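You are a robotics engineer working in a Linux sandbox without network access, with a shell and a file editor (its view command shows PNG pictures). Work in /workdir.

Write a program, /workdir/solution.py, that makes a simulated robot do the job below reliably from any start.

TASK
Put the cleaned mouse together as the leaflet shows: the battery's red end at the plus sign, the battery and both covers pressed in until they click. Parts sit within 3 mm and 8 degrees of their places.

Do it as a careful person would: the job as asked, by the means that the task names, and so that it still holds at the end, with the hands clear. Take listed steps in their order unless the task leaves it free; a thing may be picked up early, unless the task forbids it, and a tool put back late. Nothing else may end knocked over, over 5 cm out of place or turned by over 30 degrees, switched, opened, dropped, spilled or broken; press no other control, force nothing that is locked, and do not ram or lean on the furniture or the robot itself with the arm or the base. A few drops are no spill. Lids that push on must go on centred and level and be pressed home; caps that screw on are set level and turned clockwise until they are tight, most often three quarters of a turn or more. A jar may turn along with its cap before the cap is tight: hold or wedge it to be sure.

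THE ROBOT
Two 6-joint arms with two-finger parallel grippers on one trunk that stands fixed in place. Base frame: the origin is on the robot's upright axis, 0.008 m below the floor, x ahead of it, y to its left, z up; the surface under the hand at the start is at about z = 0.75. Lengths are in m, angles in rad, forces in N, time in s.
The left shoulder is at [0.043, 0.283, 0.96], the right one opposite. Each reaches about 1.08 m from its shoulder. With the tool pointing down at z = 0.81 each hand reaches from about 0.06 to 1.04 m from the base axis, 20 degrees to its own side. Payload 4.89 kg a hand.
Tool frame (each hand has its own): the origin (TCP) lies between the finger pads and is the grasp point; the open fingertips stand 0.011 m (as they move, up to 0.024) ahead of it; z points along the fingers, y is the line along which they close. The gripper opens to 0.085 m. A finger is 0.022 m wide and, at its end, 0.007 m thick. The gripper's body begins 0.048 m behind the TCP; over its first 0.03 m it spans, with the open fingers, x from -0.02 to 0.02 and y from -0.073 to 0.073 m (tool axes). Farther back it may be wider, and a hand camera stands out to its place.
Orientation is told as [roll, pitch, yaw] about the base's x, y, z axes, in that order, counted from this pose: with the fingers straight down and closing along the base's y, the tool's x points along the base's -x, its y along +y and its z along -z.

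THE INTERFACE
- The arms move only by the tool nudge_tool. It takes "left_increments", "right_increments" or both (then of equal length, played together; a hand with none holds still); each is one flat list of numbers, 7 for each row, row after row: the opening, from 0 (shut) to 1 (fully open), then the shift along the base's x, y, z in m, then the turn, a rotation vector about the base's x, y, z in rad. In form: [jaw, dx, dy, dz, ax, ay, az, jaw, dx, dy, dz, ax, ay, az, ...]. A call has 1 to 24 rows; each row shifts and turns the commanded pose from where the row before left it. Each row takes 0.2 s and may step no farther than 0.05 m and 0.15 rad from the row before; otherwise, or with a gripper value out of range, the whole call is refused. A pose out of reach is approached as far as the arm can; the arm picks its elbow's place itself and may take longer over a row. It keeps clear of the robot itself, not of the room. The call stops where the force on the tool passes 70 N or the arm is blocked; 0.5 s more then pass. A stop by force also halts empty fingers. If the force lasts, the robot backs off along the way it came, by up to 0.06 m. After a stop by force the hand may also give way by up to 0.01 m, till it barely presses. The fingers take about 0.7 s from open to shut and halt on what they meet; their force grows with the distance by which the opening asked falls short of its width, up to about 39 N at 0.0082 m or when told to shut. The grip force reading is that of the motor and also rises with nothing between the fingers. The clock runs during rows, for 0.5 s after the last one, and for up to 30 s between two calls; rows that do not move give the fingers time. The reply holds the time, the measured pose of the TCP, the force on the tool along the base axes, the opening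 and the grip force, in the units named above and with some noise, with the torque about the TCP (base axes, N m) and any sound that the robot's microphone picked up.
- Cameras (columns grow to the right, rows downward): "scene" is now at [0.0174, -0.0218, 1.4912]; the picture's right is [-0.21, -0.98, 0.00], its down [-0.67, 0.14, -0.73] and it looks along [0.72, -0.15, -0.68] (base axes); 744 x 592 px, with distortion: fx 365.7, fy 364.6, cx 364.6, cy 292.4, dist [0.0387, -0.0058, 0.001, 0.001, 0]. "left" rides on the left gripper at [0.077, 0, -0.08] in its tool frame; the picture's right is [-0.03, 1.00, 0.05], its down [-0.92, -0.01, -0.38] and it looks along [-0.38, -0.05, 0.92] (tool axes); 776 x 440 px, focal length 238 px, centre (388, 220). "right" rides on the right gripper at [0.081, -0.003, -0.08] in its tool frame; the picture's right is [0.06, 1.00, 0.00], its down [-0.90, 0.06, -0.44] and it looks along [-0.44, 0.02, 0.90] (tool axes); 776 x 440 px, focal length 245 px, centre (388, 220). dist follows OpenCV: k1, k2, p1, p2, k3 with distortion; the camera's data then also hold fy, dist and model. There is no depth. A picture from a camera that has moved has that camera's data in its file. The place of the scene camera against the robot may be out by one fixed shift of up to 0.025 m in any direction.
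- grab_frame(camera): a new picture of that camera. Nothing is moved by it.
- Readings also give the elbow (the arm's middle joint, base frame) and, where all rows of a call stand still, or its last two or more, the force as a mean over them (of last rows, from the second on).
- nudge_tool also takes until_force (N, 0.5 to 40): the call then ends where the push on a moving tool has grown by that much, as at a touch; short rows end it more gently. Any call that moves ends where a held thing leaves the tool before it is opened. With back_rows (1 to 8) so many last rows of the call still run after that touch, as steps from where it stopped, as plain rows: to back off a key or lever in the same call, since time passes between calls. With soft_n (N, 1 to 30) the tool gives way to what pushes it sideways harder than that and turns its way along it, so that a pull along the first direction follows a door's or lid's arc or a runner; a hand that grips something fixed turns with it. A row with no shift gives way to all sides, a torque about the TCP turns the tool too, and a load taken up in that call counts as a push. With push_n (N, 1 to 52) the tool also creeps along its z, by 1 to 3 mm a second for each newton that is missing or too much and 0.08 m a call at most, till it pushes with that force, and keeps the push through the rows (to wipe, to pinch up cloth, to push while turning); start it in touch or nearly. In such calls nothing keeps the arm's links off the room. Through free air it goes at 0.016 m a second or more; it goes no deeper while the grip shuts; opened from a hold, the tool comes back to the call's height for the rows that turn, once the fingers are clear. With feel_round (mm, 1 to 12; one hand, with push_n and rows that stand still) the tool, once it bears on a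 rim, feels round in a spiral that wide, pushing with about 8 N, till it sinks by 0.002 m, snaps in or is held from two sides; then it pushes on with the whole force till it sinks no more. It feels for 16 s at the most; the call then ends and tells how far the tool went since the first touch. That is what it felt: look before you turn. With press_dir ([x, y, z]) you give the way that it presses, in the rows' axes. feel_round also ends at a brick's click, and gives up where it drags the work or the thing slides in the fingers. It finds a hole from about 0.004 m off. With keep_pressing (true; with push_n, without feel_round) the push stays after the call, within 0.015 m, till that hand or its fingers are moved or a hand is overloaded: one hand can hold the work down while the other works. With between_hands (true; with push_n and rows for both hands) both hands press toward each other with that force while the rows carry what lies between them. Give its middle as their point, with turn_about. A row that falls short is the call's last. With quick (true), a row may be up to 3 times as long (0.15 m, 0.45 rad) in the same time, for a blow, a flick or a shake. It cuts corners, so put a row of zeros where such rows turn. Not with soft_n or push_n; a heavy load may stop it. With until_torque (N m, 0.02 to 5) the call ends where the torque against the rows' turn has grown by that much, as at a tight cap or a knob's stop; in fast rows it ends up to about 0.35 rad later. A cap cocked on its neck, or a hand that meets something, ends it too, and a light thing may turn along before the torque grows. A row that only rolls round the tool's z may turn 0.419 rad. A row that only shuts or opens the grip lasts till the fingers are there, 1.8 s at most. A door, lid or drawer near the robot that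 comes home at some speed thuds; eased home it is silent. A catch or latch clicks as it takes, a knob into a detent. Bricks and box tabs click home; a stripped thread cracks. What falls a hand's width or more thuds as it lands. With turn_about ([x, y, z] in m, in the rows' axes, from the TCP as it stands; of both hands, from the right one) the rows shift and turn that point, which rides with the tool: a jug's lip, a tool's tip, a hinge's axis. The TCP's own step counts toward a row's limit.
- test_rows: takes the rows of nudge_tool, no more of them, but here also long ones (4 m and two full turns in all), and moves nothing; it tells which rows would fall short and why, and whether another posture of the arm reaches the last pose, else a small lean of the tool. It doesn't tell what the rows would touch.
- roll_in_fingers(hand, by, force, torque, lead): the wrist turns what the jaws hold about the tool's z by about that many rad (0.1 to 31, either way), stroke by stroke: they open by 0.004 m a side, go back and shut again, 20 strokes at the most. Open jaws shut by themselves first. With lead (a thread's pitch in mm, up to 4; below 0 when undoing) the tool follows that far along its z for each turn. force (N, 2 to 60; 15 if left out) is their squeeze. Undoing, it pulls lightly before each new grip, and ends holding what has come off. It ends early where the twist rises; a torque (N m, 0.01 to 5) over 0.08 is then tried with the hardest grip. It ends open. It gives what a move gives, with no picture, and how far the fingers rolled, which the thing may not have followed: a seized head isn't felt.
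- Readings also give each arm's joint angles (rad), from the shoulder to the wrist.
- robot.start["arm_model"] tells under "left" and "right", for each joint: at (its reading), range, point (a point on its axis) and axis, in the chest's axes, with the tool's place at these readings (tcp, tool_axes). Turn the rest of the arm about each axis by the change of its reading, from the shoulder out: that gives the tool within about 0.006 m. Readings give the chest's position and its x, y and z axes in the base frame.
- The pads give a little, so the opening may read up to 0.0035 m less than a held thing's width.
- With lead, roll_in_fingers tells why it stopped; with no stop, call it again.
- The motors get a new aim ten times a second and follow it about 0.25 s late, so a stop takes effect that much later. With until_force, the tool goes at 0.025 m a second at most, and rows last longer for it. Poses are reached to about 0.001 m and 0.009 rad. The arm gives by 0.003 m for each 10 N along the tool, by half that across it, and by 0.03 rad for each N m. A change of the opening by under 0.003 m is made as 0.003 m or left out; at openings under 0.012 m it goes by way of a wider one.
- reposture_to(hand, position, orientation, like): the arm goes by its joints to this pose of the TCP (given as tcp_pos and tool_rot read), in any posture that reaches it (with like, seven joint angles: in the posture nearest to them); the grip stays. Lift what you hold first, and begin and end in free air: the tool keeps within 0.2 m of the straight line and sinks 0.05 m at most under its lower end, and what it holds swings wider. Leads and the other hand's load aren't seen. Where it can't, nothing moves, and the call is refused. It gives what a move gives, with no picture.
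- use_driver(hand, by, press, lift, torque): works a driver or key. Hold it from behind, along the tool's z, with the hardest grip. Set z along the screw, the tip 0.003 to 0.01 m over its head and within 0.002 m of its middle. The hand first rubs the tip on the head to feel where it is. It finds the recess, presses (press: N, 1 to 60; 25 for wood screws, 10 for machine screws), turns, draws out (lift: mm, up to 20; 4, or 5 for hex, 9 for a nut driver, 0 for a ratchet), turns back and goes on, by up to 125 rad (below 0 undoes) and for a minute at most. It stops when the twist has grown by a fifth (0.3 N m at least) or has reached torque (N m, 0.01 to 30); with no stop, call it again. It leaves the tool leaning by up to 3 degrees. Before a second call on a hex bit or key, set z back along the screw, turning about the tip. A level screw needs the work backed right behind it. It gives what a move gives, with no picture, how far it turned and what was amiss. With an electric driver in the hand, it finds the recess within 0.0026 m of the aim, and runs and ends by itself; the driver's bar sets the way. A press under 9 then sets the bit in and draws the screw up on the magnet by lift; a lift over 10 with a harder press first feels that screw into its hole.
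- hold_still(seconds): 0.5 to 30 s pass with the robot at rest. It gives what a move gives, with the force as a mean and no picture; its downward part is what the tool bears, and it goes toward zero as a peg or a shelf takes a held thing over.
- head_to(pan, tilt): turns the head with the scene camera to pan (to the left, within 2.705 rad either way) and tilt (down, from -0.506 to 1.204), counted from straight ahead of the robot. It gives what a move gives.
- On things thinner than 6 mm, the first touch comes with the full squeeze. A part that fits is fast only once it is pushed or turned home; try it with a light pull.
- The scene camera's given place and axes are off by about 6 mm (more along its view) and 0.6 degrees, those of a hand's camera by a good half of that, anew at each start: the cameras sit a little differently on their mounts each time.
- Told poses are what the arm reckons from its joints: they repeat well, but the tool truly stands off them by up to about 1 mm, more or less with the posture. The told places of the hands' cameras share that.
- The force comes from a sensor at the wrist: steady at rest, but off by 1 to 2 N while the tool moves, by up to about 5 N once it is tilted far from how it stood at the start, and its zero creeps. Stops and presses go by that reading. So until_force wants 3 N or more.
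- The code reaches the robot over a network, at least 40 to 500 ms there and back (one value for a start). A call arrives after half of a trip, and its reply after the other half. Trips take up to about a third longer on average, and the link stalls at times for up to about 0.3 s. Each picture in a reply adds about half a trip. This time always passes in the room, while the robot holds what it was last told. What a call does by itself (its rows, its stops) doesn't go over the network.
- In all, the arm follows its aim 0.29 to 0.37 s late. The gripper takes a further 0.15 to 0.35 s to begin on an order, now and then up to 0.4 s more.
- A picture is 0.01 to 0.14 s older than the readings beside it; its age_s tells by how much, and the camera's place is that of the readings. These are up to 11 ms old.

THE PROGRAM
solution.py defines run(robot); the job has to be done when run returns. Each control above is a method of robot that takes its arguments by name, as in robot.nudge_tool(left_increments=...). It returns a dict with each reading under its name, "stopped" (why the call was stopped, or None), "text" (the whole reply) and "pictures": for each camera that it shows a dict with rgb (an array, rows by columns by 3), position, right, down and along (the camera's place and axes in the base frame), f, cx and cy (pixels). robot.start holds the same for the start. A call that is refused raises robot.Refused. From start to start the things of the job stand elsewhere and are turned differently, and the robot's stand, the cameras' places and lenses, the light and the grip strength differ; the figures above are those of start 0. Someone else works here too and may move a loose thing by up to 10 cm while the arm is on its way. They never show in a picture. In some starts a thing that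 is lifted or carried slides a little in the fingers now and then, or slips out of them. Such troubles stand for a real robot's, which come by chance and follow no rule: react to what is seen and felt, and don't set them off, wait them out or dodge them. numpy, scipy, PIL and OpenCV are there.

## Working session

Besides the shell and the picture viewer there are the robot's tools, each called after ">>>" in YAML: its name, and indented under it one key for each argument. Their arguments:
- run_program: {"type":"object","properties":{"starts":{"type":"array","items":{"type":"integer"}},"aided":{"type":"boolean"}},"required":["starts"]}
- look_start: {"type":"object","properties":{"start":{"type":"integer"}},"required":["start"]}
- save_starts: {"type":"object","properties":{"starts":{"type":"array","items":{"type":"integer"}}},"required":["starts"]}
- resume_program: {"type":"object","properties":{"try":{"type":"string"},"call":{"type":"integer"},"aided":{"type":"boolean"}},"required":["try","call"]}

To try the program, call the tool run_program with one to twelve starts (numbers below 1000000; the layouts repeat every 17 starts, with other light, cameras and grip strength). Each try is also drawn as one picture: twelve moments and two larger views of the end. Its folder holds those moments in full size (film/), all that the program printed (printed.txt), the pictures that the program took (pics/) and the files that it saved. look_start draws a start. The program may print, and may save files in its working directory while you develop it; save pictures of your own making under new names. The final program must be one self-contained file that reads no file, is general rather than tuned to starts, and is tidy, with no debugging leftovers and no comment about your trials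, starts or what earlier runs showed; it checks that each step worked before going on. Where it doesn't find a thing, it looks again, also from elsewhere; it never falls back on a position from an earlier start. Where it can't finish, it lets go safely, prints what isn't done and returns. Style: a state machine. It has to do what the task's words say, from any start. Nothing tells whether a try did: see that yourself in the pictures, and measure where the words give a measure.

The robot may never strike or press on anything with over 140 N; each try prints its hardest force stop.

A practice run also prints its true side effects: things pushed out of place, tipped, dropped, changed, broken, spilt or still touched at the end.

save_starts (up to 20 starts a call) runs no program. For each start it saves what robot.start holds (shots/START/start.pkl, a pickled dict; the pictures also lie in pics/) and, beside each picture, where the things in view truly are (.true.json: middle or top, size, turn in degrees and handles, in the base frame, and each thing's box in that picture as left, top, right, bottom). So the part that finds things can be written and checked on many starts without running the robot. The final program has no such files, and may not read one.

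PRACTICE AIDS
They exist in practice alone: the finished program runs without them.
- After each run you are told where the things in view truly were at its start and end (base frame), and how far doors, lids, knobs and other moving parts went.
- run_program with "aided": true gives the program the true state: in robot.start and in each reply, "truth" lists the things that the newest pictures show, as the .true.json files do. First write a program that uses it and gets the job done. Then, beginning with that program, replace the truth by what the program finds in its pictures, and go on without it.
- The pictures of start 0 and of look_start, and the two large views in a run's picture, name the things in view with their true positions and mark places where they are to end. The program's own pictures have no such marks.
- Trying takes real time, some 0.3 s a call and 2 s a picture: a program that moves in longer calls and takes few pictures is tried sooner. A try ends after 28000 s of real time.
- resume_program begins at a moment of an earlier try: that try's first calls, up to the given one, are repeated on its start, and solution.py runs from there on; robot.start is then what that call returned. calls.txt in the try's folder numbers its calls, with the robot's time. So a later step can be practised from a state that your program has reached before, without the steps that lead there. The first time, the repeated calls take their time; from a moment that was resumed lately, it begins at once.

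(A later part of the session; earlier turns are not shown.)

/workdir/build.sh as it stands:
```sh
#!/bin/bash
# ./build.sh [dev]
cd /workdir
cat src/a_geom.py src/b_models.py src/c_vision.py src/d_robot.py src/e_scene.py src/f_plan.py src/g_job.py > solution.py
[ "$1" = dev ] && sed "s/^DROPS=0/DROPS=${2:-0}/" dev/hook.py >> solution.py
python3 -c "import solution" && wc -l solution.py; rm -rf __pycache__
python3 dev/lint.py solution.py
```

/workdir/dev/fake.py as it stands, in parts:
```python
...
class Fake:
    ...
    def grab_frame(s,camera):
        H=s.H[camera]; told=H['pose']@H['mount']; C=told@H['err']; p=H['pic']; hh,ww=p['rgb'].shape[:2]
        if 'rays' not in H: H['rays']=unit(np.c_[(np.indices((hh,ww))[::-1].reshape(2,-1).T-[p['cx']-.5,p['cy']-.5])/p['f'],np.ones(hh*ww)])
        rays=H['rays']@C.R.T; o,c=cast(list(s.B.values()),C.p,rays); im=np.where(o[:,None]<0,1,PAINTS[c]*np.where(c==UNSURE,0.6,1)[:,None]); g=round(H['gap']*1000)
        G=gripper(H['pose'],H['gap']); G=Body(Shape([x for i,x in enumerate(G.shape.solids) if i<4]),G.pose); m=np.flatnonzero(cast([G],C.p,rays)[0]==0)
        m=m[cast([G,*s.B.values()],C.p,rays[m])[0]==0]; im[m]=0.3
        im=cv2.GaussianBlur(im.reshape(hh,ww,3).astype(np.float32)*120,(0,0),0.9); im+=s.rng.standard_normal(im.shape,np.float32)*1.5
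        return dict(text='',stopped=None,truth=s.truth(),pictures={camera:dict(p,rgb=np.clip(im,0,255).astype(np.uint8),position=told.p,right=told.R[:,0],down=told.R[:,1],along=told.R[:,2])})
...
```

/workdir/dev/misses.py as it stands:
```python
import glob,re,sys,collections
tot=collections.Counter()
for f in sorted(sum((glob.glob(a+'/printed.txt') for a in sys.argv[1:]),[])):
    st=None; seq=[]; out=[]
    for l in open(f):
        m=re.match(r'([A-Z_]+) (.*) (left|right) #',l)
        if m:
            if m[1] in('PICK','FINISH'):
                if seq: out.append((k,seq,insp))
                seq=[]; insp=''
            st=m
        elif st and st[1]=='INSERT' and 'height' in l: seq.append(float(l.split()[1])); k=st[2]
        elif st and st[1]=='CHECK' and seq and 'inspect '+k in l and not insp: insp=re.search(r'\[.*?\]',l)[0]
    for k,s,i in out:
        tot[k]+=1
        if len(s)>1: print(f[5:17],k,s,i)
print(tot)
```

View /workdir/view/s210b.png

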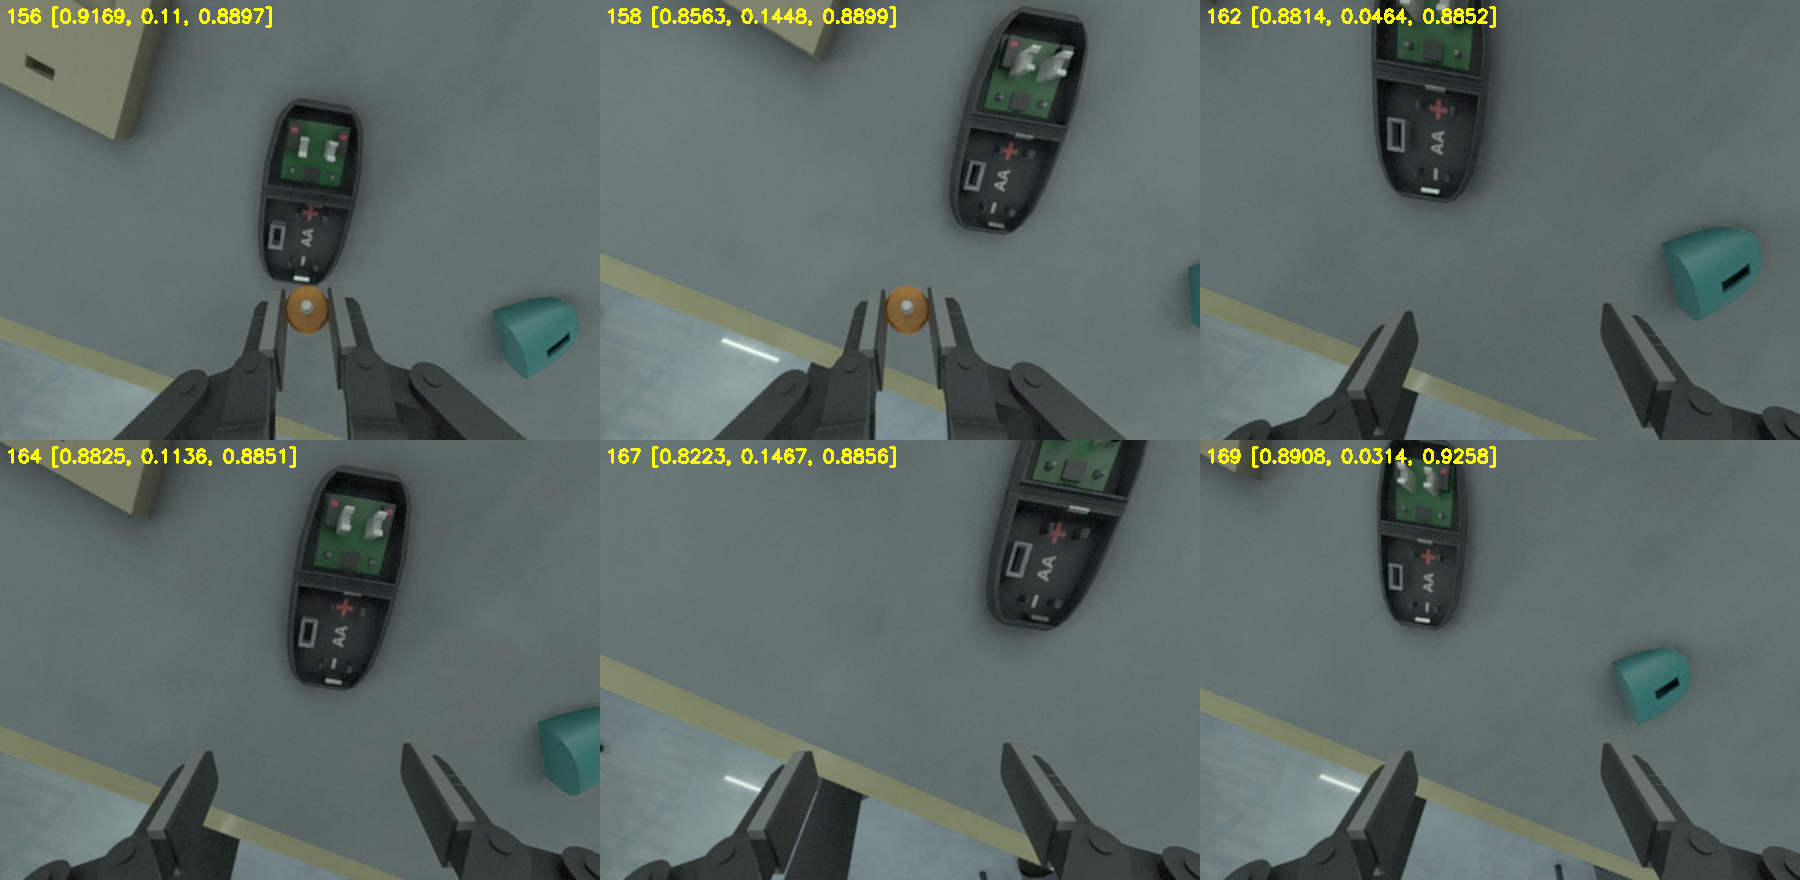

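```bash
cd /workdir && cat > solution.py <<'EOF'
def run(robot):
    s = robot.start
    print(s.get("stopped"))
    print("\n".join(l for l in s["text"].splitlines() if not l.startswith(("right", "chest", "head"))))
    for _ in range(4):
        robot.grab_frame(camera="left")
EOF
```

```text
(no output)
```

>>> resume_program:
  try: "030_start210"
  call: 131

```text
start 210: the program ran to its end; ended at 313 s after 4 calls; force stops 0; side effects: wm wheel on the floor; picture: runs/031_start210/film.png
truly, at the start (base frame, m): mouse base middle [0.891, 0.082, 0.743], turned 48.0 degrees; circuit board middle [0.819, 0.196, 0.746], turned 161.0 degrees; scroll wheel middle [0.755, 0.101, 0.747], turned 170.0 degrees; mouse receiver middle [1.038, 0.298, 0.746], turned -65.0 degrees; mouse battery middle [1.01, 0.331, 0.743], turned 137.0 degrees; button cover middle [0.869, -0.118, 0.749], turned -38.0 degrees; palm cover middle [0.95, -0.282, 0.75], turned 60.0 degrees
truly, at the end (base frame, m): mouse base middle [0.88, 0.089, 0.743], turned 18.0 degrees; circuit board middle [0.909, 0.099, 0.749], turned 18.0 degrees; mouse receiver middle [1.038, 0.298, 0.746], turned -65.0 degrees; mouse battery middle [1.01, 0.331, 0.743], turned 137.0 degrees; button cover middle [0.869, -0.118, 0.749], turned -38.0 degrees; palm cover middle [0.95, -0.282, 0.75], turned 60.0 degrees; parts rest middle [0.911, 0.295, 0.744], turned -92.0 degrees; leaflet middle [1.199, -0.033, 0.866], turned -102.0 degrees
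stopped in row 8 (left hand): the held thing left the tool; the commanded pose is now the measured one
time: 310.6
left_tcp_pos: [0.8455, 0.0993, 0.8103]
left_tool_rot: [0.133, -0.291, -1.948]
left_contact_force: [-0.6, -0.8, 0.1]
left_torque: [0.09, -0.08, -0.01]
left_finger_gap: 0.0156
left_gripper_force: 0.1
left_joint angles: [0.14, 0.976, 0.0, 1.026, 2.066, 1.257, -1.778]
left_elbow: [0.408, 0.3639, 1.1982]
left joints allow a turn about the tool's z of: [1.222, -4.712]
stopped in row 8 (left hand): the held thing left the tool; the commanded pose is now the measured one
```

```bash
cd /workdir && ./build.sh && md5sum solution.py && ls runs | tail -3
```

```text
1943 solution.py
bf2b559dd97e6432b0904ea3231983cc  solution.py
030_start216
030_start217
031_start210
```

```bash
cd /workdir && ls runs/031_start210/pics | grep png | tail -6; ls runs/031_start210/film; tail -6 runs/031_start210/calls.txt; sed -n 1,236p src/f_plan.py
```

```text
161_left.png
162_left.png
163_left.png
164_left.png
00_0s.png
01_22s.png
02_35s.png
03_59s.png
04_80s.png
05_93s.png
06_128s.png
07_146s.png
08_179s.png
09_225s.png
10_268s.png
11_313s.png
130 307.1 s grab_frame
131 310.6 s nudge_tool
132 311.0 s grab_frame
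133 311.4 s grab_frame
134 311.9 s grab_frame
135 312.4 s grab_frame
# ---------------------------------------------------------------------------------------------
# Planning
# ---------------------------------------------------------------------------------------------

EASY_REACH = 0.8


class Plan(typing.NamedTuple):
    """How one hand takes a thing and where it puts it."""
    cost: float
    hand: Hand
    tool: Pose  # where the tool takes the thing
    opening: float
    width: float
    grasp: Pose  # the tool in the frame of the goal
    goal: Pose
    seating: bool

    @property
    def put(self):
        """Where the tool puts the thing."""
        return self.goal @ self.grasp


@functools.lru_cache(maxsize=None)
def grasps(kind, scale):
    """All the ways to hold a thing by opposite faces: each a tool pose in its frame, a width and a cost."""
    found = []
    for pinch in kind.pinches:
        width, point = pinch.width * MM * scale, np.multiply(pinch.point, MM * scale)
        for sign, spin, offset, depth in itertools.product(
                (1, -1), spins(pinch.axis, 48), (0, 4, -4, 7.5, -7.5), pinch.depths):
            closing, pointing = sign * pinch.axis, spin @ np.roll(pinch.axis, 1)
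            axes = np.c_[np.cross(closing, pointing), closing, pointing]
            pose = Pose(axes, point + axes @ [offset * MM, 0, depth * MM * scale - tip_reach(width)])
            found.append((pose, width, pinch.cost + 0.02 * offset ** 2 + 0.5 * (pinch.depths[0] - depth)))
    return found


def nips(body):
    """Like grasps, for a thing that is hemmed in: ways to hold it by whatever of it sticks up."""
    found, points = [], body.world(body.shape.skin(3000)[0])
    for axes, depth in itertools.product(spins(Z, 24) @ TOOL_DOWN, (9, 6, 4, 2.5)):
        tip = points[points[:, 2] > body.top - depth * MM] @ axes
        left, right = (tip[side > side.max() - 0.3 * MM].mean(0) for side in (tip[:, 1], -tip[:, 1]))
        width, skew = np.ptp(tip[:, 1]), angle_between(left - right, Y)
        for offset in (0, 4, -4, 7.5, -7.5) * int(skew < 0.6 and 3 * MM < width < 0.07):
            place = [*(left + right)[:2] / 2, depth * MM - body.top - tip_reach(width)] + offset * MM * X
            found.append((body.pose.inverse() @ Pose(axes, axes @ place), width,
                          40 + 20 * skew + 0.02 * offset ** 2 - 2 * depth))
    return found


def release_gap(width):
    return max(width + 3.5 * MM, 12.5 * MM)


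def cheapest(bounds, judge, most=None):
    """The best of judge's (cost, ...) answers, given a lower bound of the cost for each index."""
    best = None
    for index in np.argsort(bounds)[:most]:
        if bounds[index] >= (best[0] if best else np.inf):
            break
        answer = judge(index)
        if answer and answer[0] < (best[0] if best else np.inf):
            best = answer
    return best


class Planner:
    """Finds grasps, viewpoints and routes that the arms reach and that keep clear of the scene."""

    def __init__(self, scene):
        self.scene = scene
        self.tried = []  # where the tool has gone to grip; a thing that is still there wants another grasp

    def rise_needed(self, hand, pose):
        """How far a pose lies below the height at which the hand passes over everything."""
        lowest = min(body.bottom for body in [*hand.bodies(pose), gripper(pose, hand.jaw)])
        return self.scene.skyline + (0.012 if hand.calibrated else 0.025) - lowest

    def near_leaflet(self, hand, pose):
        leaflet = [body for kind, body in self.scene.things.items() if kind is LEAFLET]
        return any(body.clearance(leaflet, 0.03) < 0.025 for body in hand.bodies(pose))

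    def route(self, hand, goal):
        def freed(pose):
            pose = pose.shifted(Z * max(0, self.rise_needed(hand, pose)))
            while self.near_leaflet(hand, pose):
                pose = pose.shifted(-0.005 * X)
            return pose

        return [*map(freed, [hand.aim, *hand.swing(hand.aim, goal), goal]), goal]

    def viewpoint(self, hand, rotation, target, slant, distance=0.11):
        """The lowest safe pose from which the camera sees a target at a slant to the tool's axis."""
        pose, sight = Pose(rotation, target - rotation @ hand.mount.p), rotation @ [*slant, 1]
        return pose.shifted(-sight * max(distance, self.rise_needed(hand, pose) / max(-sight[2], 0.1)))

    def close_looks(self, hand, target, like, distance=0.11):
        """Three viewpoints round a target, with the tool turned as nearly like a rotation as may be."""
        def judge(index):
            poses = [self.viewpoint(hand, rotations[index], target, slant, distance)
                     for slant in ((-0.05, -0.42), (-0.3, 0), (-0.05, 0.42))]
            if not any(self.near_leaflet(hand, pose) for pose in poses):
                height = max((pose @ hand.mount).p[2] for pose in poses) - target[2]
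                return turns[index] + hand.arm.strain(Pose.stack(poses)).max() + 30 * max(height - 0.16, 0), poses

        hinge = np.cross(hand.arm.outward(target), Z)
        rotations = [like, *(turn(hinge * lean) @ spin @ TOOL_DOWN
                             for lean in (0, 0.25, 0.5, 0.75) for spin in spins(Z, 12))]
        turns = 0.5 * length(turn_vector(rotations @ like.T))
        best = cheapest(turns, judge)
        return best[1] if best else []

    def varied_looks(self, hand, target, count=8):
        """Viewpoints that differ as much as may be in roll, in tilt and in where they show a target."""
        tilts = [np.eye(3), *turn(0.5 * spins(Z, 8)[:, 0])]
        slants = itertools.cycle([(-0.15, 0), (-0.1, 0.55), (-0.35, 0), (-0.1, -0.55), (0, 0)])
        poses, traits = [], []
        for (tilt, spin), slant in zip(itertools.product(tilts, spins(Z, 12)), slants):
            pose = self.viewpoint(hand, tilt @ spin @ TOOL_DOWN, target, slant)
            if hand.arm.strain(pose[None])[0] < np.inf and not self.near_leaflet(hand, pose):
                poses.append(pose)
                traits.append(np.r_[pose.R[:, 0], 2 * pose.R[2], slant])
        chosen, novelty = [], np.full(len(poses), np.inf)
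        while len(chosen) < min(count, len(poses)):
            chosen.append(novelty.argmax())
            novelty = np.minimum(novelty, length(traits - traits[chosen[-1]]))
        return sorted((poses[index] for index in chosen), key=lambda pose: hand.arm.joints(pose[None])[0, 5])

    def crowding(self, tool, gap, bodies, floor, least, spare=0.0):
        """The cost of the gripper coming near bodies; infinite within least plus spare of them, or on the table."""
        body = gripper(tool, gap)
        if (body.corners[:, 2] + 0.1 * np.minimum(body.shape.corners[:, 2], 0)).min() < floor + 0.6 * MM:
            return np.inf
        room = body.clearance(bodies, least + 2 * MM) - least
        return np.inf if room < spare else 0.5 * (2 - room / MM) ** 2

    def free_spots(self, kind, body, hands, count=4):
        """Roomy spots of the table between the things, within easy reach of the hands."""
        scene = self.scene
        cells = np.array(list(itertools.product(np.arange(0.55, 0.95, 0.015), np.arange(-0.6, 0.6, 0.015),
                                                [scene.table + 0.008])))
        edges = ConvexHull(scene.spread[:, :2], qhull_options="QJ").equations
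        outside = (cells[:, :2] @ edges[:, :2].T + edges[:, 2]).max(1)
        room = np.min([other.distance(cells, 0.2) for other in scene.others(kind) + scene.taken_spots], 0) - body.radius
        cost = (300 * np.maximum(outside + 0.01 + body.radius, 0) + 60 * np.maximum(0.055 - room, 0)
                + length(cells - body.middle) + np.where(room < 0.012, np.inf, 0)
                + sum(50 * np.maximum(hand.arm.distance(cells) - EASY_REACH, 0) for hand in hands))
        spots = []
        while len(spots) < count and cost.min() < np.inf:
            spots.append((cells[cost.argmin()], cost.min()))
            cost[length(cells - spots[-1][0]) < 0.04] = np.inf
        return [(spot, cost - spots[0][1]) for spot, cost in spots]

    def resting_goals(self, kind, body, hands):
        """Poses on the table for a thing, with costs: best upright, else with its next top toward the robot."""
        lying = kind.uprightest(body.pose).R
        tilt = angle_between(lying[:, 2], Z)
        ways = [(lying, 20 * tilt)] * int(tilt > 0.4)
        for up, slack in (stance for stance in kind.stances if angle_between(stance.up, Z) <= tilt + 0.2):
            righting = turn_vector(turn_onto(lying @ up, Z))
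            for short in np.arange(0, min(slack, length(righting) / 2) + 0.01, 0.25):
                ways.append((turn(righting - short * unit(righting)) @ lying, 20 * (angle_between(up, Z) + short)))
        goals, next_top = [], sum(stance.up for stance in kind.stances)
        for (spot, remoteness), (rotation, cost), spin in itertools.product(
                self.free_spots(kind, body, hands), ways, spins(Z, 12)):
            turned = body.at(Pose(spin @ rotation))
            place = [*(spot - turned.middle)[:2], self.scene.table - turned.bottom]
            cost += remoteness + 5 * hands[-1].arm.outward(spot) @ turned.pose.R @ next_top + 0.2 * (1 - spin[0, 0])
            goals.append((Pose(turned.pose.R, place), cost))
        return goals

    def transfer(self, kind, body, hand, goals, seating):
        """The cheapest way for a hand to bring a thing, held or not, to one of some goals with costs."""
        scene, others = self.scene, self.scene.others(kind)
        twins = Pose(kind.twins(48), np.zeros((len(kind.twins(48)), 3)))
        if hand.load:
            holds = twins @ hand.load.pose.inverse()
            widths, costs = np.full(len(holds.p), hand.load_width), np.zeros(len(holds.p))
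            taking = costs[:, None]
        else:
            holds, widths, costs = zip(*grasps(kind, scene.scale), *([] if seating or kind is BASE else nips(body)))
            holds, widths, costs = Pose.stack(holds), np.array(widths), np.array(costs)
            takes = (body.pose @ twins)[None] @ holds[:, None]
            taking = hand.arm.strain(takes)
            for tool in (tool for tool in self.tried if length(tool.p - body.middle) < 0.06):
                taking += 2 * ((length(takes.p - tool.p) < 8 * MM) & (takes.R[..., 2] @ tool.R[:, 2] > 0.99))
        care = 2 if seating else 1
        puts = Pose.stack([pose for pose, _ in goals])[None] @ holds[:, None]
        putting = np.full(puts.p.shape[:2], np.inf)
        taken = taking.min(1) < np.inf
        putting[taken] = care * (hand.arm.strain(puts[taken]) + costs[taken, None]) + [cost for _, cost in goals]
        floor = np.clip(body.bottom, scene.table - 3 * MM, scene.table)
        landing = scene.table - (3 * MM if hand.load else 0)  # a load that has slid may drop the last bit
        spare = 0.0 if hand.load else 0.5 * MM  # a thing is never held quite as planned

        def take(hold, twin):
            if hand.load:
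                return 0.0, hand.pose, hand.gap
            tool, width = takes[hold, twin], widths[hold]
            cost = taking[hold, twin] + self.crowding(tool, width, others, floor, 0.3 * MM)
            if cost < np.inf and gripper(tool, width).clearance([body], MM) > -0.5 * MM:
                extras = np.array([0.0, 0.5, 1.5])
                openings = np.minimum(width + np.array([20, 12, 6]) * MM, FULL_GAP)
                return cheapest(cost + extras, lambda k: (
                    cost + extras[k] + self.crowding(tool, openings[k], others, floor, 0.3 * MM), tool, openings[k]))

        def put(hold, goal):
            tool, width = puts[hold, goal], widths[hold]
            cost = putting[hold, goal] + self.crowding(tool, width, others, landing, -0.3 * MM, spare)
            if cost < np.inf and self.crowding(tool, release_gap(width), others, landing, -2 * MM) < np.inf:
                return cost, goals[goal][0]

        def judge(hold):
            first = cheapest(taking[hold], functools.partial(take, hold), 6)
            second = first and cheapest(putting[hold], functools.partial(put, hold), 6)
            if second:
                return Plan(first[0] + second[0], hand, *first[1:], widths[hold], holds[hold], second[1], seating)

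        return cheapest(taking.min(1) + putting.min(1), judge)

    def pressing(self, kind, hand):
        """The cost and the pose at which the fingertips would just touch a part that is home."""
        seat, gap = self.scene.seat(kind), kind.press.gap * MM
        rolls = spins(Z, 2 if gap else 4)
        tools = seat.pose @ Pose(rolls @ TOOL_DOWN, np.tile([*kind.press.point, 0], (len(rolls), 1)) * MM * seat.scale)
        tools = tools.shifted(Z * (seat.top + tip_reach(gap) - tools.p[0, 2]))
        costs = hand.arm.strain(tools) + 0.1 * length(turn_vector(tools.R @ hand.pose.R.T))
        tool = tools[costs.argmin()]
        for _ in range(4):
            tool = tool.shifted(-Z * gripper(tool, gap).clearance([seat], 0.02))
        return costs.min(), tool
```

```bash
cd /workdir && cat src/d_robot.py | sed -n 60,190p; cat dev/slips.py | head -40
```

```text
        joints = self.at + senses * np.c_[wrap(swing), lift, elbow, pitch - lift - elbow, bend, roll]
        joints[:, 5] = wrap(joints[:, 5])
        joints[forearm_end[:, 2] < TABLE_HEIGHT + 0.085] = np.nan
        return joints

    def strain(self, poses):
        """How awkward each of an array of poses is; infinite where it is not safely reached."""
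        tilt = np.arccos(np.clip(-poses.R[..., 2, 2], -1, 1))
        steep, result = tilt < STEEPEST_TILT, np.full(tilt.shape, np.inf)
        if steep.any():
            joints = self.joints(poses[steep])
            elbow, bend, roll = joints.T[[2, 4, 5]]
            inside = ((joints > self.limits[:, 0] + 0.12) & (joints < self.limits[:, 1] - 0.12)).all(1)
            cost = 3 * tilt[steep] + 6 * np.maximum(0.65 - elbow, 0) + 0.05 * abs(roll) + np.maximum(abs(roll) - 2.6, 0)
            result[steep] = np.where(inside & (elbow > 0.35) & (np.sin(bend) > 0.4), cost, np.inf)
        return result

    def distance(self, points):
        """The level distance from the shoulder."""
        return length((points - self.shoulder)[..., :2])

    def outward(self, point):
        return unit((point - self.shoulder) * [1, 1, 0])


class Blocked(Exception):
    """A move through free air was stopped."""


class Hand:
    """One arm with its gripper and its camera."""

    MOST_ROWS = 24

    def __init__(self, robot, name):
        self.robot, self.name = robot, name
        self.arm = Arm(robot.start["arm_model"][name], np.array(robot.start["chest position"]))
        self.side = np.sign(self.arm.shoulder[1])
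        self.clicks = 0  # catches heard to take, less those heard to let go
        self.note(robot.start)
        self.aim, self.jaw = self.pose, min(self.gap, FULL_GAP)
        self.mount, self.mount_readings = self.pose.inverse() @ camera_pose(robot.start["pictures"][name]), 1
        self.mount_error, self.calibrated = Pose(), False
        self.tints = []
        self.load, self.load_width = None, 0.0  # the body in the fingers, in the tool's frame

    def note(self, reply):
        rotation = Rotation.from_euler("xyz", reply[f"{self.name}_tool_rot"]).as_matrix()
        self.pose = Pose(rotation @ TOOL_DOWN, reply[f"{self.name}_tcp_pos"])
        self.gap = reply[f"{self.name}_finger_gap"]
        self.force = np.array(reply[f"{self.name}_contact_force"])
        self.joints = np.array(reply[f"{self.name}_joint angles"])[Arm.JOINTS]
        self.listen(reply)

    def listen(self, reply):
        sounds = " ".join(re.findall(r"heard:.*", reply["text"]))
        self.clicks += len(re.findall("snap|click", sounds)) - sounds.count("pop")

    def bodies(self, pose):
        """The gripper and its load, as they would stand at a pose."""
        return [gripper(pose, self.gap), *([self.load.at(pose @ self.load.pose)] if self.load else [])]

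    def picture(self):
        """A new picture. Each one also adds to the mean of the camera's told place on the tool."""
        reply = self.robot.grab_frame(camera=self.name)
        self.listen(reply)
        picture = reply["pictures"][self.name]
        change = self.mount.step_to(self.pose.inverse() @ camera_pose(picture))
        if length(change[:3]) < 1.5 * MM:
            self.mount_readings += 1
            self.mount = self.mount.stepped(change / self.mount_readings)
        return picture

    def look(self):
        return View(self, self.picture())

    def follow(self, poses, step=0.045, **options):
        """Go through the poses in straight lines; a repeated pose is a pause. Tells of a stop."""
        rows, previous = [], self.aim
        for pose in poses:
            change = previous.step_to(pose)
            count = int(max(1, np.ceil(length(change[:3]) / step), np.ceil(length(change[3:]) / 0.145)))
            rows += [[self.jaw / FULL_GAP, *(change / count)]] * count
            previous = pose
        for first in range(0, len(rows), self.MOST_ROWS):
            numbers = np.ravel(rows[first:first + self.MOST_ROWS]).tolist()
            reply = self.robot.nudge_tool(**{f"{self.name}_increments": numbers}, **options)
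            self.note(reply)
            if reply["stopped"]:
                self.aim = self.pose
                return reply["stopped"]
        self.aim = previous
        return None

    def glide(self, poses, step=0.045):
        """Follow poses through free air and come to rest."""
        stopped = self.follow([*poses, poses[-1]], step)
        if stopped:
            raise Blocked(stopped)
        miss = self.aim.step_to(self.pose)
        self.aim = self.aim.stepped(miss * (0.3 if length(miss[:3]) < 1.5 * MM else 1.0))

    def settle(self, goal):
        """Go straight to a pose and take out what the joints' friction leaves over."""
        self.glide([goal], 0.02)
        for _ in range(4):
            miss = self.pose.step_to(goal)
            if length(miss[:3] * [1, 1, 0.3]) < 0.45 * MM and length(miss[3:]) < 0.008:
                break
            self.glide([self.aim.stepped(0.7 * miss)])

    def feel(self, shift, force, step=MM):
        """Move slowly by a shift, or until the push has grown by a force. Tells whether it was stopped."""
        goal = self.aim.shifted(shift)
        return bool(self.follow([goal, goal], step, until_force=force))

    def open_to(self, gap):
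        self.jaw = float(np.clip(gap, 0, FULL_GAP))
        self.follow([self.aim, self.aim])

    def swing(self, start, goal):
        """Poses between two poses, with every joint turning evenly."""
        ends = self.arm.joints(Pose.stack([start, goal]))
        if not np.isfinite(ends[0]).all():
            ends[0] = self.joints
        if not np.isfinite(ends[1]).all():
            raise Blocked("out of reach")
        count = int(max(length(ends[1] - ends[0]) / 0.14, length(goal.p - start.p) / 0.04)) + 1
        return [self.arm.pose(joints) for joints in np.linspace(*ends, count + 1)[1:-1]]


import sys,re,glob,numpy as np
for d in sorted(sum((glob.glob(a) for a in sys.argv[1:]),[])):
    L=open(d+'/printed.txt').read().split('\n'); st=None
    for i,l in enumerate(L):
        m=re.match(r'([A-Z_]+) (.*) (left|right) #(\d+) t=(\d+)',l)
        if m: st=m
        if ('left the tool' in l and st[1] in('CARRY','PICK','INSERT','SIGHT','SET_DOWN')) or 'FORCED' in l:
            p=re.search(r'\[(.*?)\]',l)[1]
            f=next((x for x in L[i:] if re.match('    find '+st[2]+r' \[.*sup 0\.[5-9]',x)),'LOST')
            c=re.search(r'#(\d+)',l); r=re.search(r'row (\d+)',l)
            print(d[5:],st[1],st[2],'call+%d row %s'%(int(c[1])-int(st[4]),r and r[1]) if c else 'forced',np.round(np.array(p.split(),float)),'->',re.sub(r' n \d.*','',f.replace('    find '+st[2],'')))
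        m=re.match(r'    load sup (\S+) d \[(.*?)\]',l)
        if m:
            v=np.array(m[2].split(),float)
            if st[1]!='PICK' and (abs(v[:3]).max()>1 or abs(v[3:]).max()>40): print('      slide',d[5:],st[1],st[2],m[1],v)
```

```bash
cd /workdir && python3 - <<'EOF'
import cv2,numpy as np
ims=[(255*(cv2.imread(f'runs/031_start210/pics/{n}_left.png')/255.)**0.65).astype(np.uint8) for n in (161,162,163,164)]
cv2.imwrite('view/s210d.png',np.vstack([np.hstack(ims[:2]),np.hstack(ims[2:])]))
EOF
python3 dev/slips.py 'runs/01[2-9]*' 'runs/02[0-8]*' 2>/dev/null | grep -v "slide" | grep "scroll wheel" | cut -c1-150; python3 dev/misses.py 'runs/01[78]*' 'runs/02[0128]*' 2>&1 | tail -40 | cut -c1-160
```

```text
012_start1 CARRY scroll wheel call+1 row 4 [674. 359. 821.] ->  [637. 410. 743.] tilt 55
012_start3 CARRY scroll wheel call+1 row 9 [800. 137. 816.] ->  [876.  65. 747.] tilt 54
014_start10 CARRY scroll wheel call+8 row 7 [ 711. -172.  809.] ->  [ 710. -171.  756.] tilt 1
014_start8 CARRY scroll wheel call+1 row 12 [791. -21. 823.] ->  [767.  27. 749.] tilt 0
015_start17 CARRY scroll wheel forced [ 787. -128.  832.] -> LOST
015_start18 CARRY scroll wheel forced [876. 193. 819.] ->  [876. 252. 743.] tilt 54
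015_start19 CARRY scroll wheel forced [ 772. -237.  830.] ->  [ 820. -219.  757.] tilt 56
015_start20 CARRY scroll wheel forced [783. 131. 828.] ->  [852.  57. 747.] tilt 53
015_start21 CARRY scroll wheel forced [ 774. -138.  821.] ->  [ 770. -114.  744.] tilt 55
015_start22 CARRY scroll wheel forced [708. -42. 824.] ->  [ 966. -167.  750.] tilt 2
016_start24 CARRY scroll wheel forced [714. -52. 825.] ->  [713. -76. 760.] tilt 20
016_start24 CARRY scroll wheel call+5 row 5 [ 773. -154.  828.] ->  [751. -92. 755.] tilt 2
016_start24 CARRY scroll wheel call+1 row 10 [844. -56. 827.] ->  [844. -56. 751.] tilt 1
016_start24 CARRY scroll wheel call+8 row 11 [715. -57. 810.] ->  [714. -57. 763.] tilt 0
016_start25 CARRY scroll wheel forced [709. -73. 818.] ->  [708. -84. 746.] tilt 55
016_start28 CARRY scroll wheel forced [736. 280. 831.] ->  [730. 305. 754.] tilt 55
017_start112 CARRY scroll wheel call+5 row 6 [ 709. -260.  825.] ->  [ 690. -238.  749.] tilt 56
018_start117 CARRY scroll wheel call+8 row 13 [720.  83. 792.] ->  [1038.   89.  775.] tilt 29
021_start141 CARRY scroll wheel call+1 row 5 [769. -31. 824.] ->  [780. -64. 749.] tilt 54
025_start162 CARRY scroll wheel forced [767. 155. 835.] ->  [777. 201. 763.] tilt 1
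025_start165 CARRY scroll wheel call+1 row 17 [861. 318. 816.] ->  [903. 291. 742.] tilt 54
025_start165 CARRY scroll wheel call+1 row 9 [874. 182. 809.] ->  [1008.  154.  744.] tilt 1
025_start166 CARRY scroll wheel call+1 row 15 [ 939. -201.  831.] ->  [ 990. -124.  758.] tilt 54
025_start167 CARRY scroll wheel forced [ 848. -181.  820.] ->  [ 755. -218.  744.] tilt 55
025_start168 CARRY scroll wheel forced [765.  77. 817.] ->  [777.  63. 742.] tilt 55
025_start171 CARRY scroll wheel forced [916. 179. 819.] ->  [882. 254. 743.] tilt 54
027_start174 CARRY scroll wheel forced [ 741. -153.  821.] ->  [ 685. -179.  744.] tilt 55
027_start174 CARRY scroll wheel forced [ 750. -136.  821.] ->  [ 750. -223.  760.] tilt 47
027_start175 CARRY scroll wheel forced [675. -59. 826.] ->  [690. -54. 755.] tilt 1
027_start175 CARRY scroll wheel forced [688. -43. 823.] ->  [676. -37. 755.] tilt 49
027_start176 CARRY scroll wheel forced [865. 112. 818.] ->  [865. 109. 750.] tilt 34
027_start176 CARRY scroll wheel forced [852. 116. 820.] ->  [872. 107. 756.] tilt 53
027_start177 CARRY scroll wheel forced [738. -55. 825.] ->  [738. -47. 756.] tilt 8
027_start177 CARRY scroll wheel forced [736. -54. 826.] ->  [729.  32. 749.] tilt 89
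027_start178 CARRY scroll wheel forced [ 736. -174.  823.] ->  [ 853. -213.  747.] tilt 54
027_start178 CARRY scroll wheel forced [ 738. -164.  830.] ->  [ 672. -201.  746.] tilt 54
027_start179 CARRY scroll wheel forced [752. 134. 835.] ->  [759. 164. 763.] tilt 55
027_start179 CARRY scroll wheel forced [761. 151. 835.] ->  [696. 350. 757.] tilt 54
027_start180 CARRY scroll wheel forced [ 772. -206.  827.] ->  [ 754. -201.  769.] tilt 90
027_start180 CARRY scroll wheel forced [ 736. -173.  843.] -> LOST
027_start181 CARRY scroll wheel forced [789. 293. 831.] ->  [798. 290. 769.] tilt 2
027_start181 CARRY scroll wheel forced [799. 266. 832.] -> LOST
028_start187 PICK scroll wheel call+6 row 5 [934. -47. 812.] ->  [943. -42. 761.] tilt 1
021_start139 scroll wheel [3.0, 3.0, 2.6, -0.7] [-0.4 -0.5  0.3]
021_start140 circuit board [13.4, 9.5, 13.7, 12.9, 13.0] 
021_start140 circuit board [11.8, 2.9, 9.3, 10.1, 12.2] 
021_start140 circuit board [10.6, 1.0] [-0.1  0.1  0.4]
021_start140 scroll wheel [12.2, 0.2] [ 0.  -0.7  0.6]
021_start142 palm cover [4.6, 1.2] [-0.   0.1 -0.2]
028_start187 scroll wheel [2.5, 1.8] [0.3 0.  0.2]
Counter({'circuit board': 73, 'scroll wheel': 71, 'battery': 71, 'receiver': 71, 'button cover': 71, 'palm cover': 70})
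```

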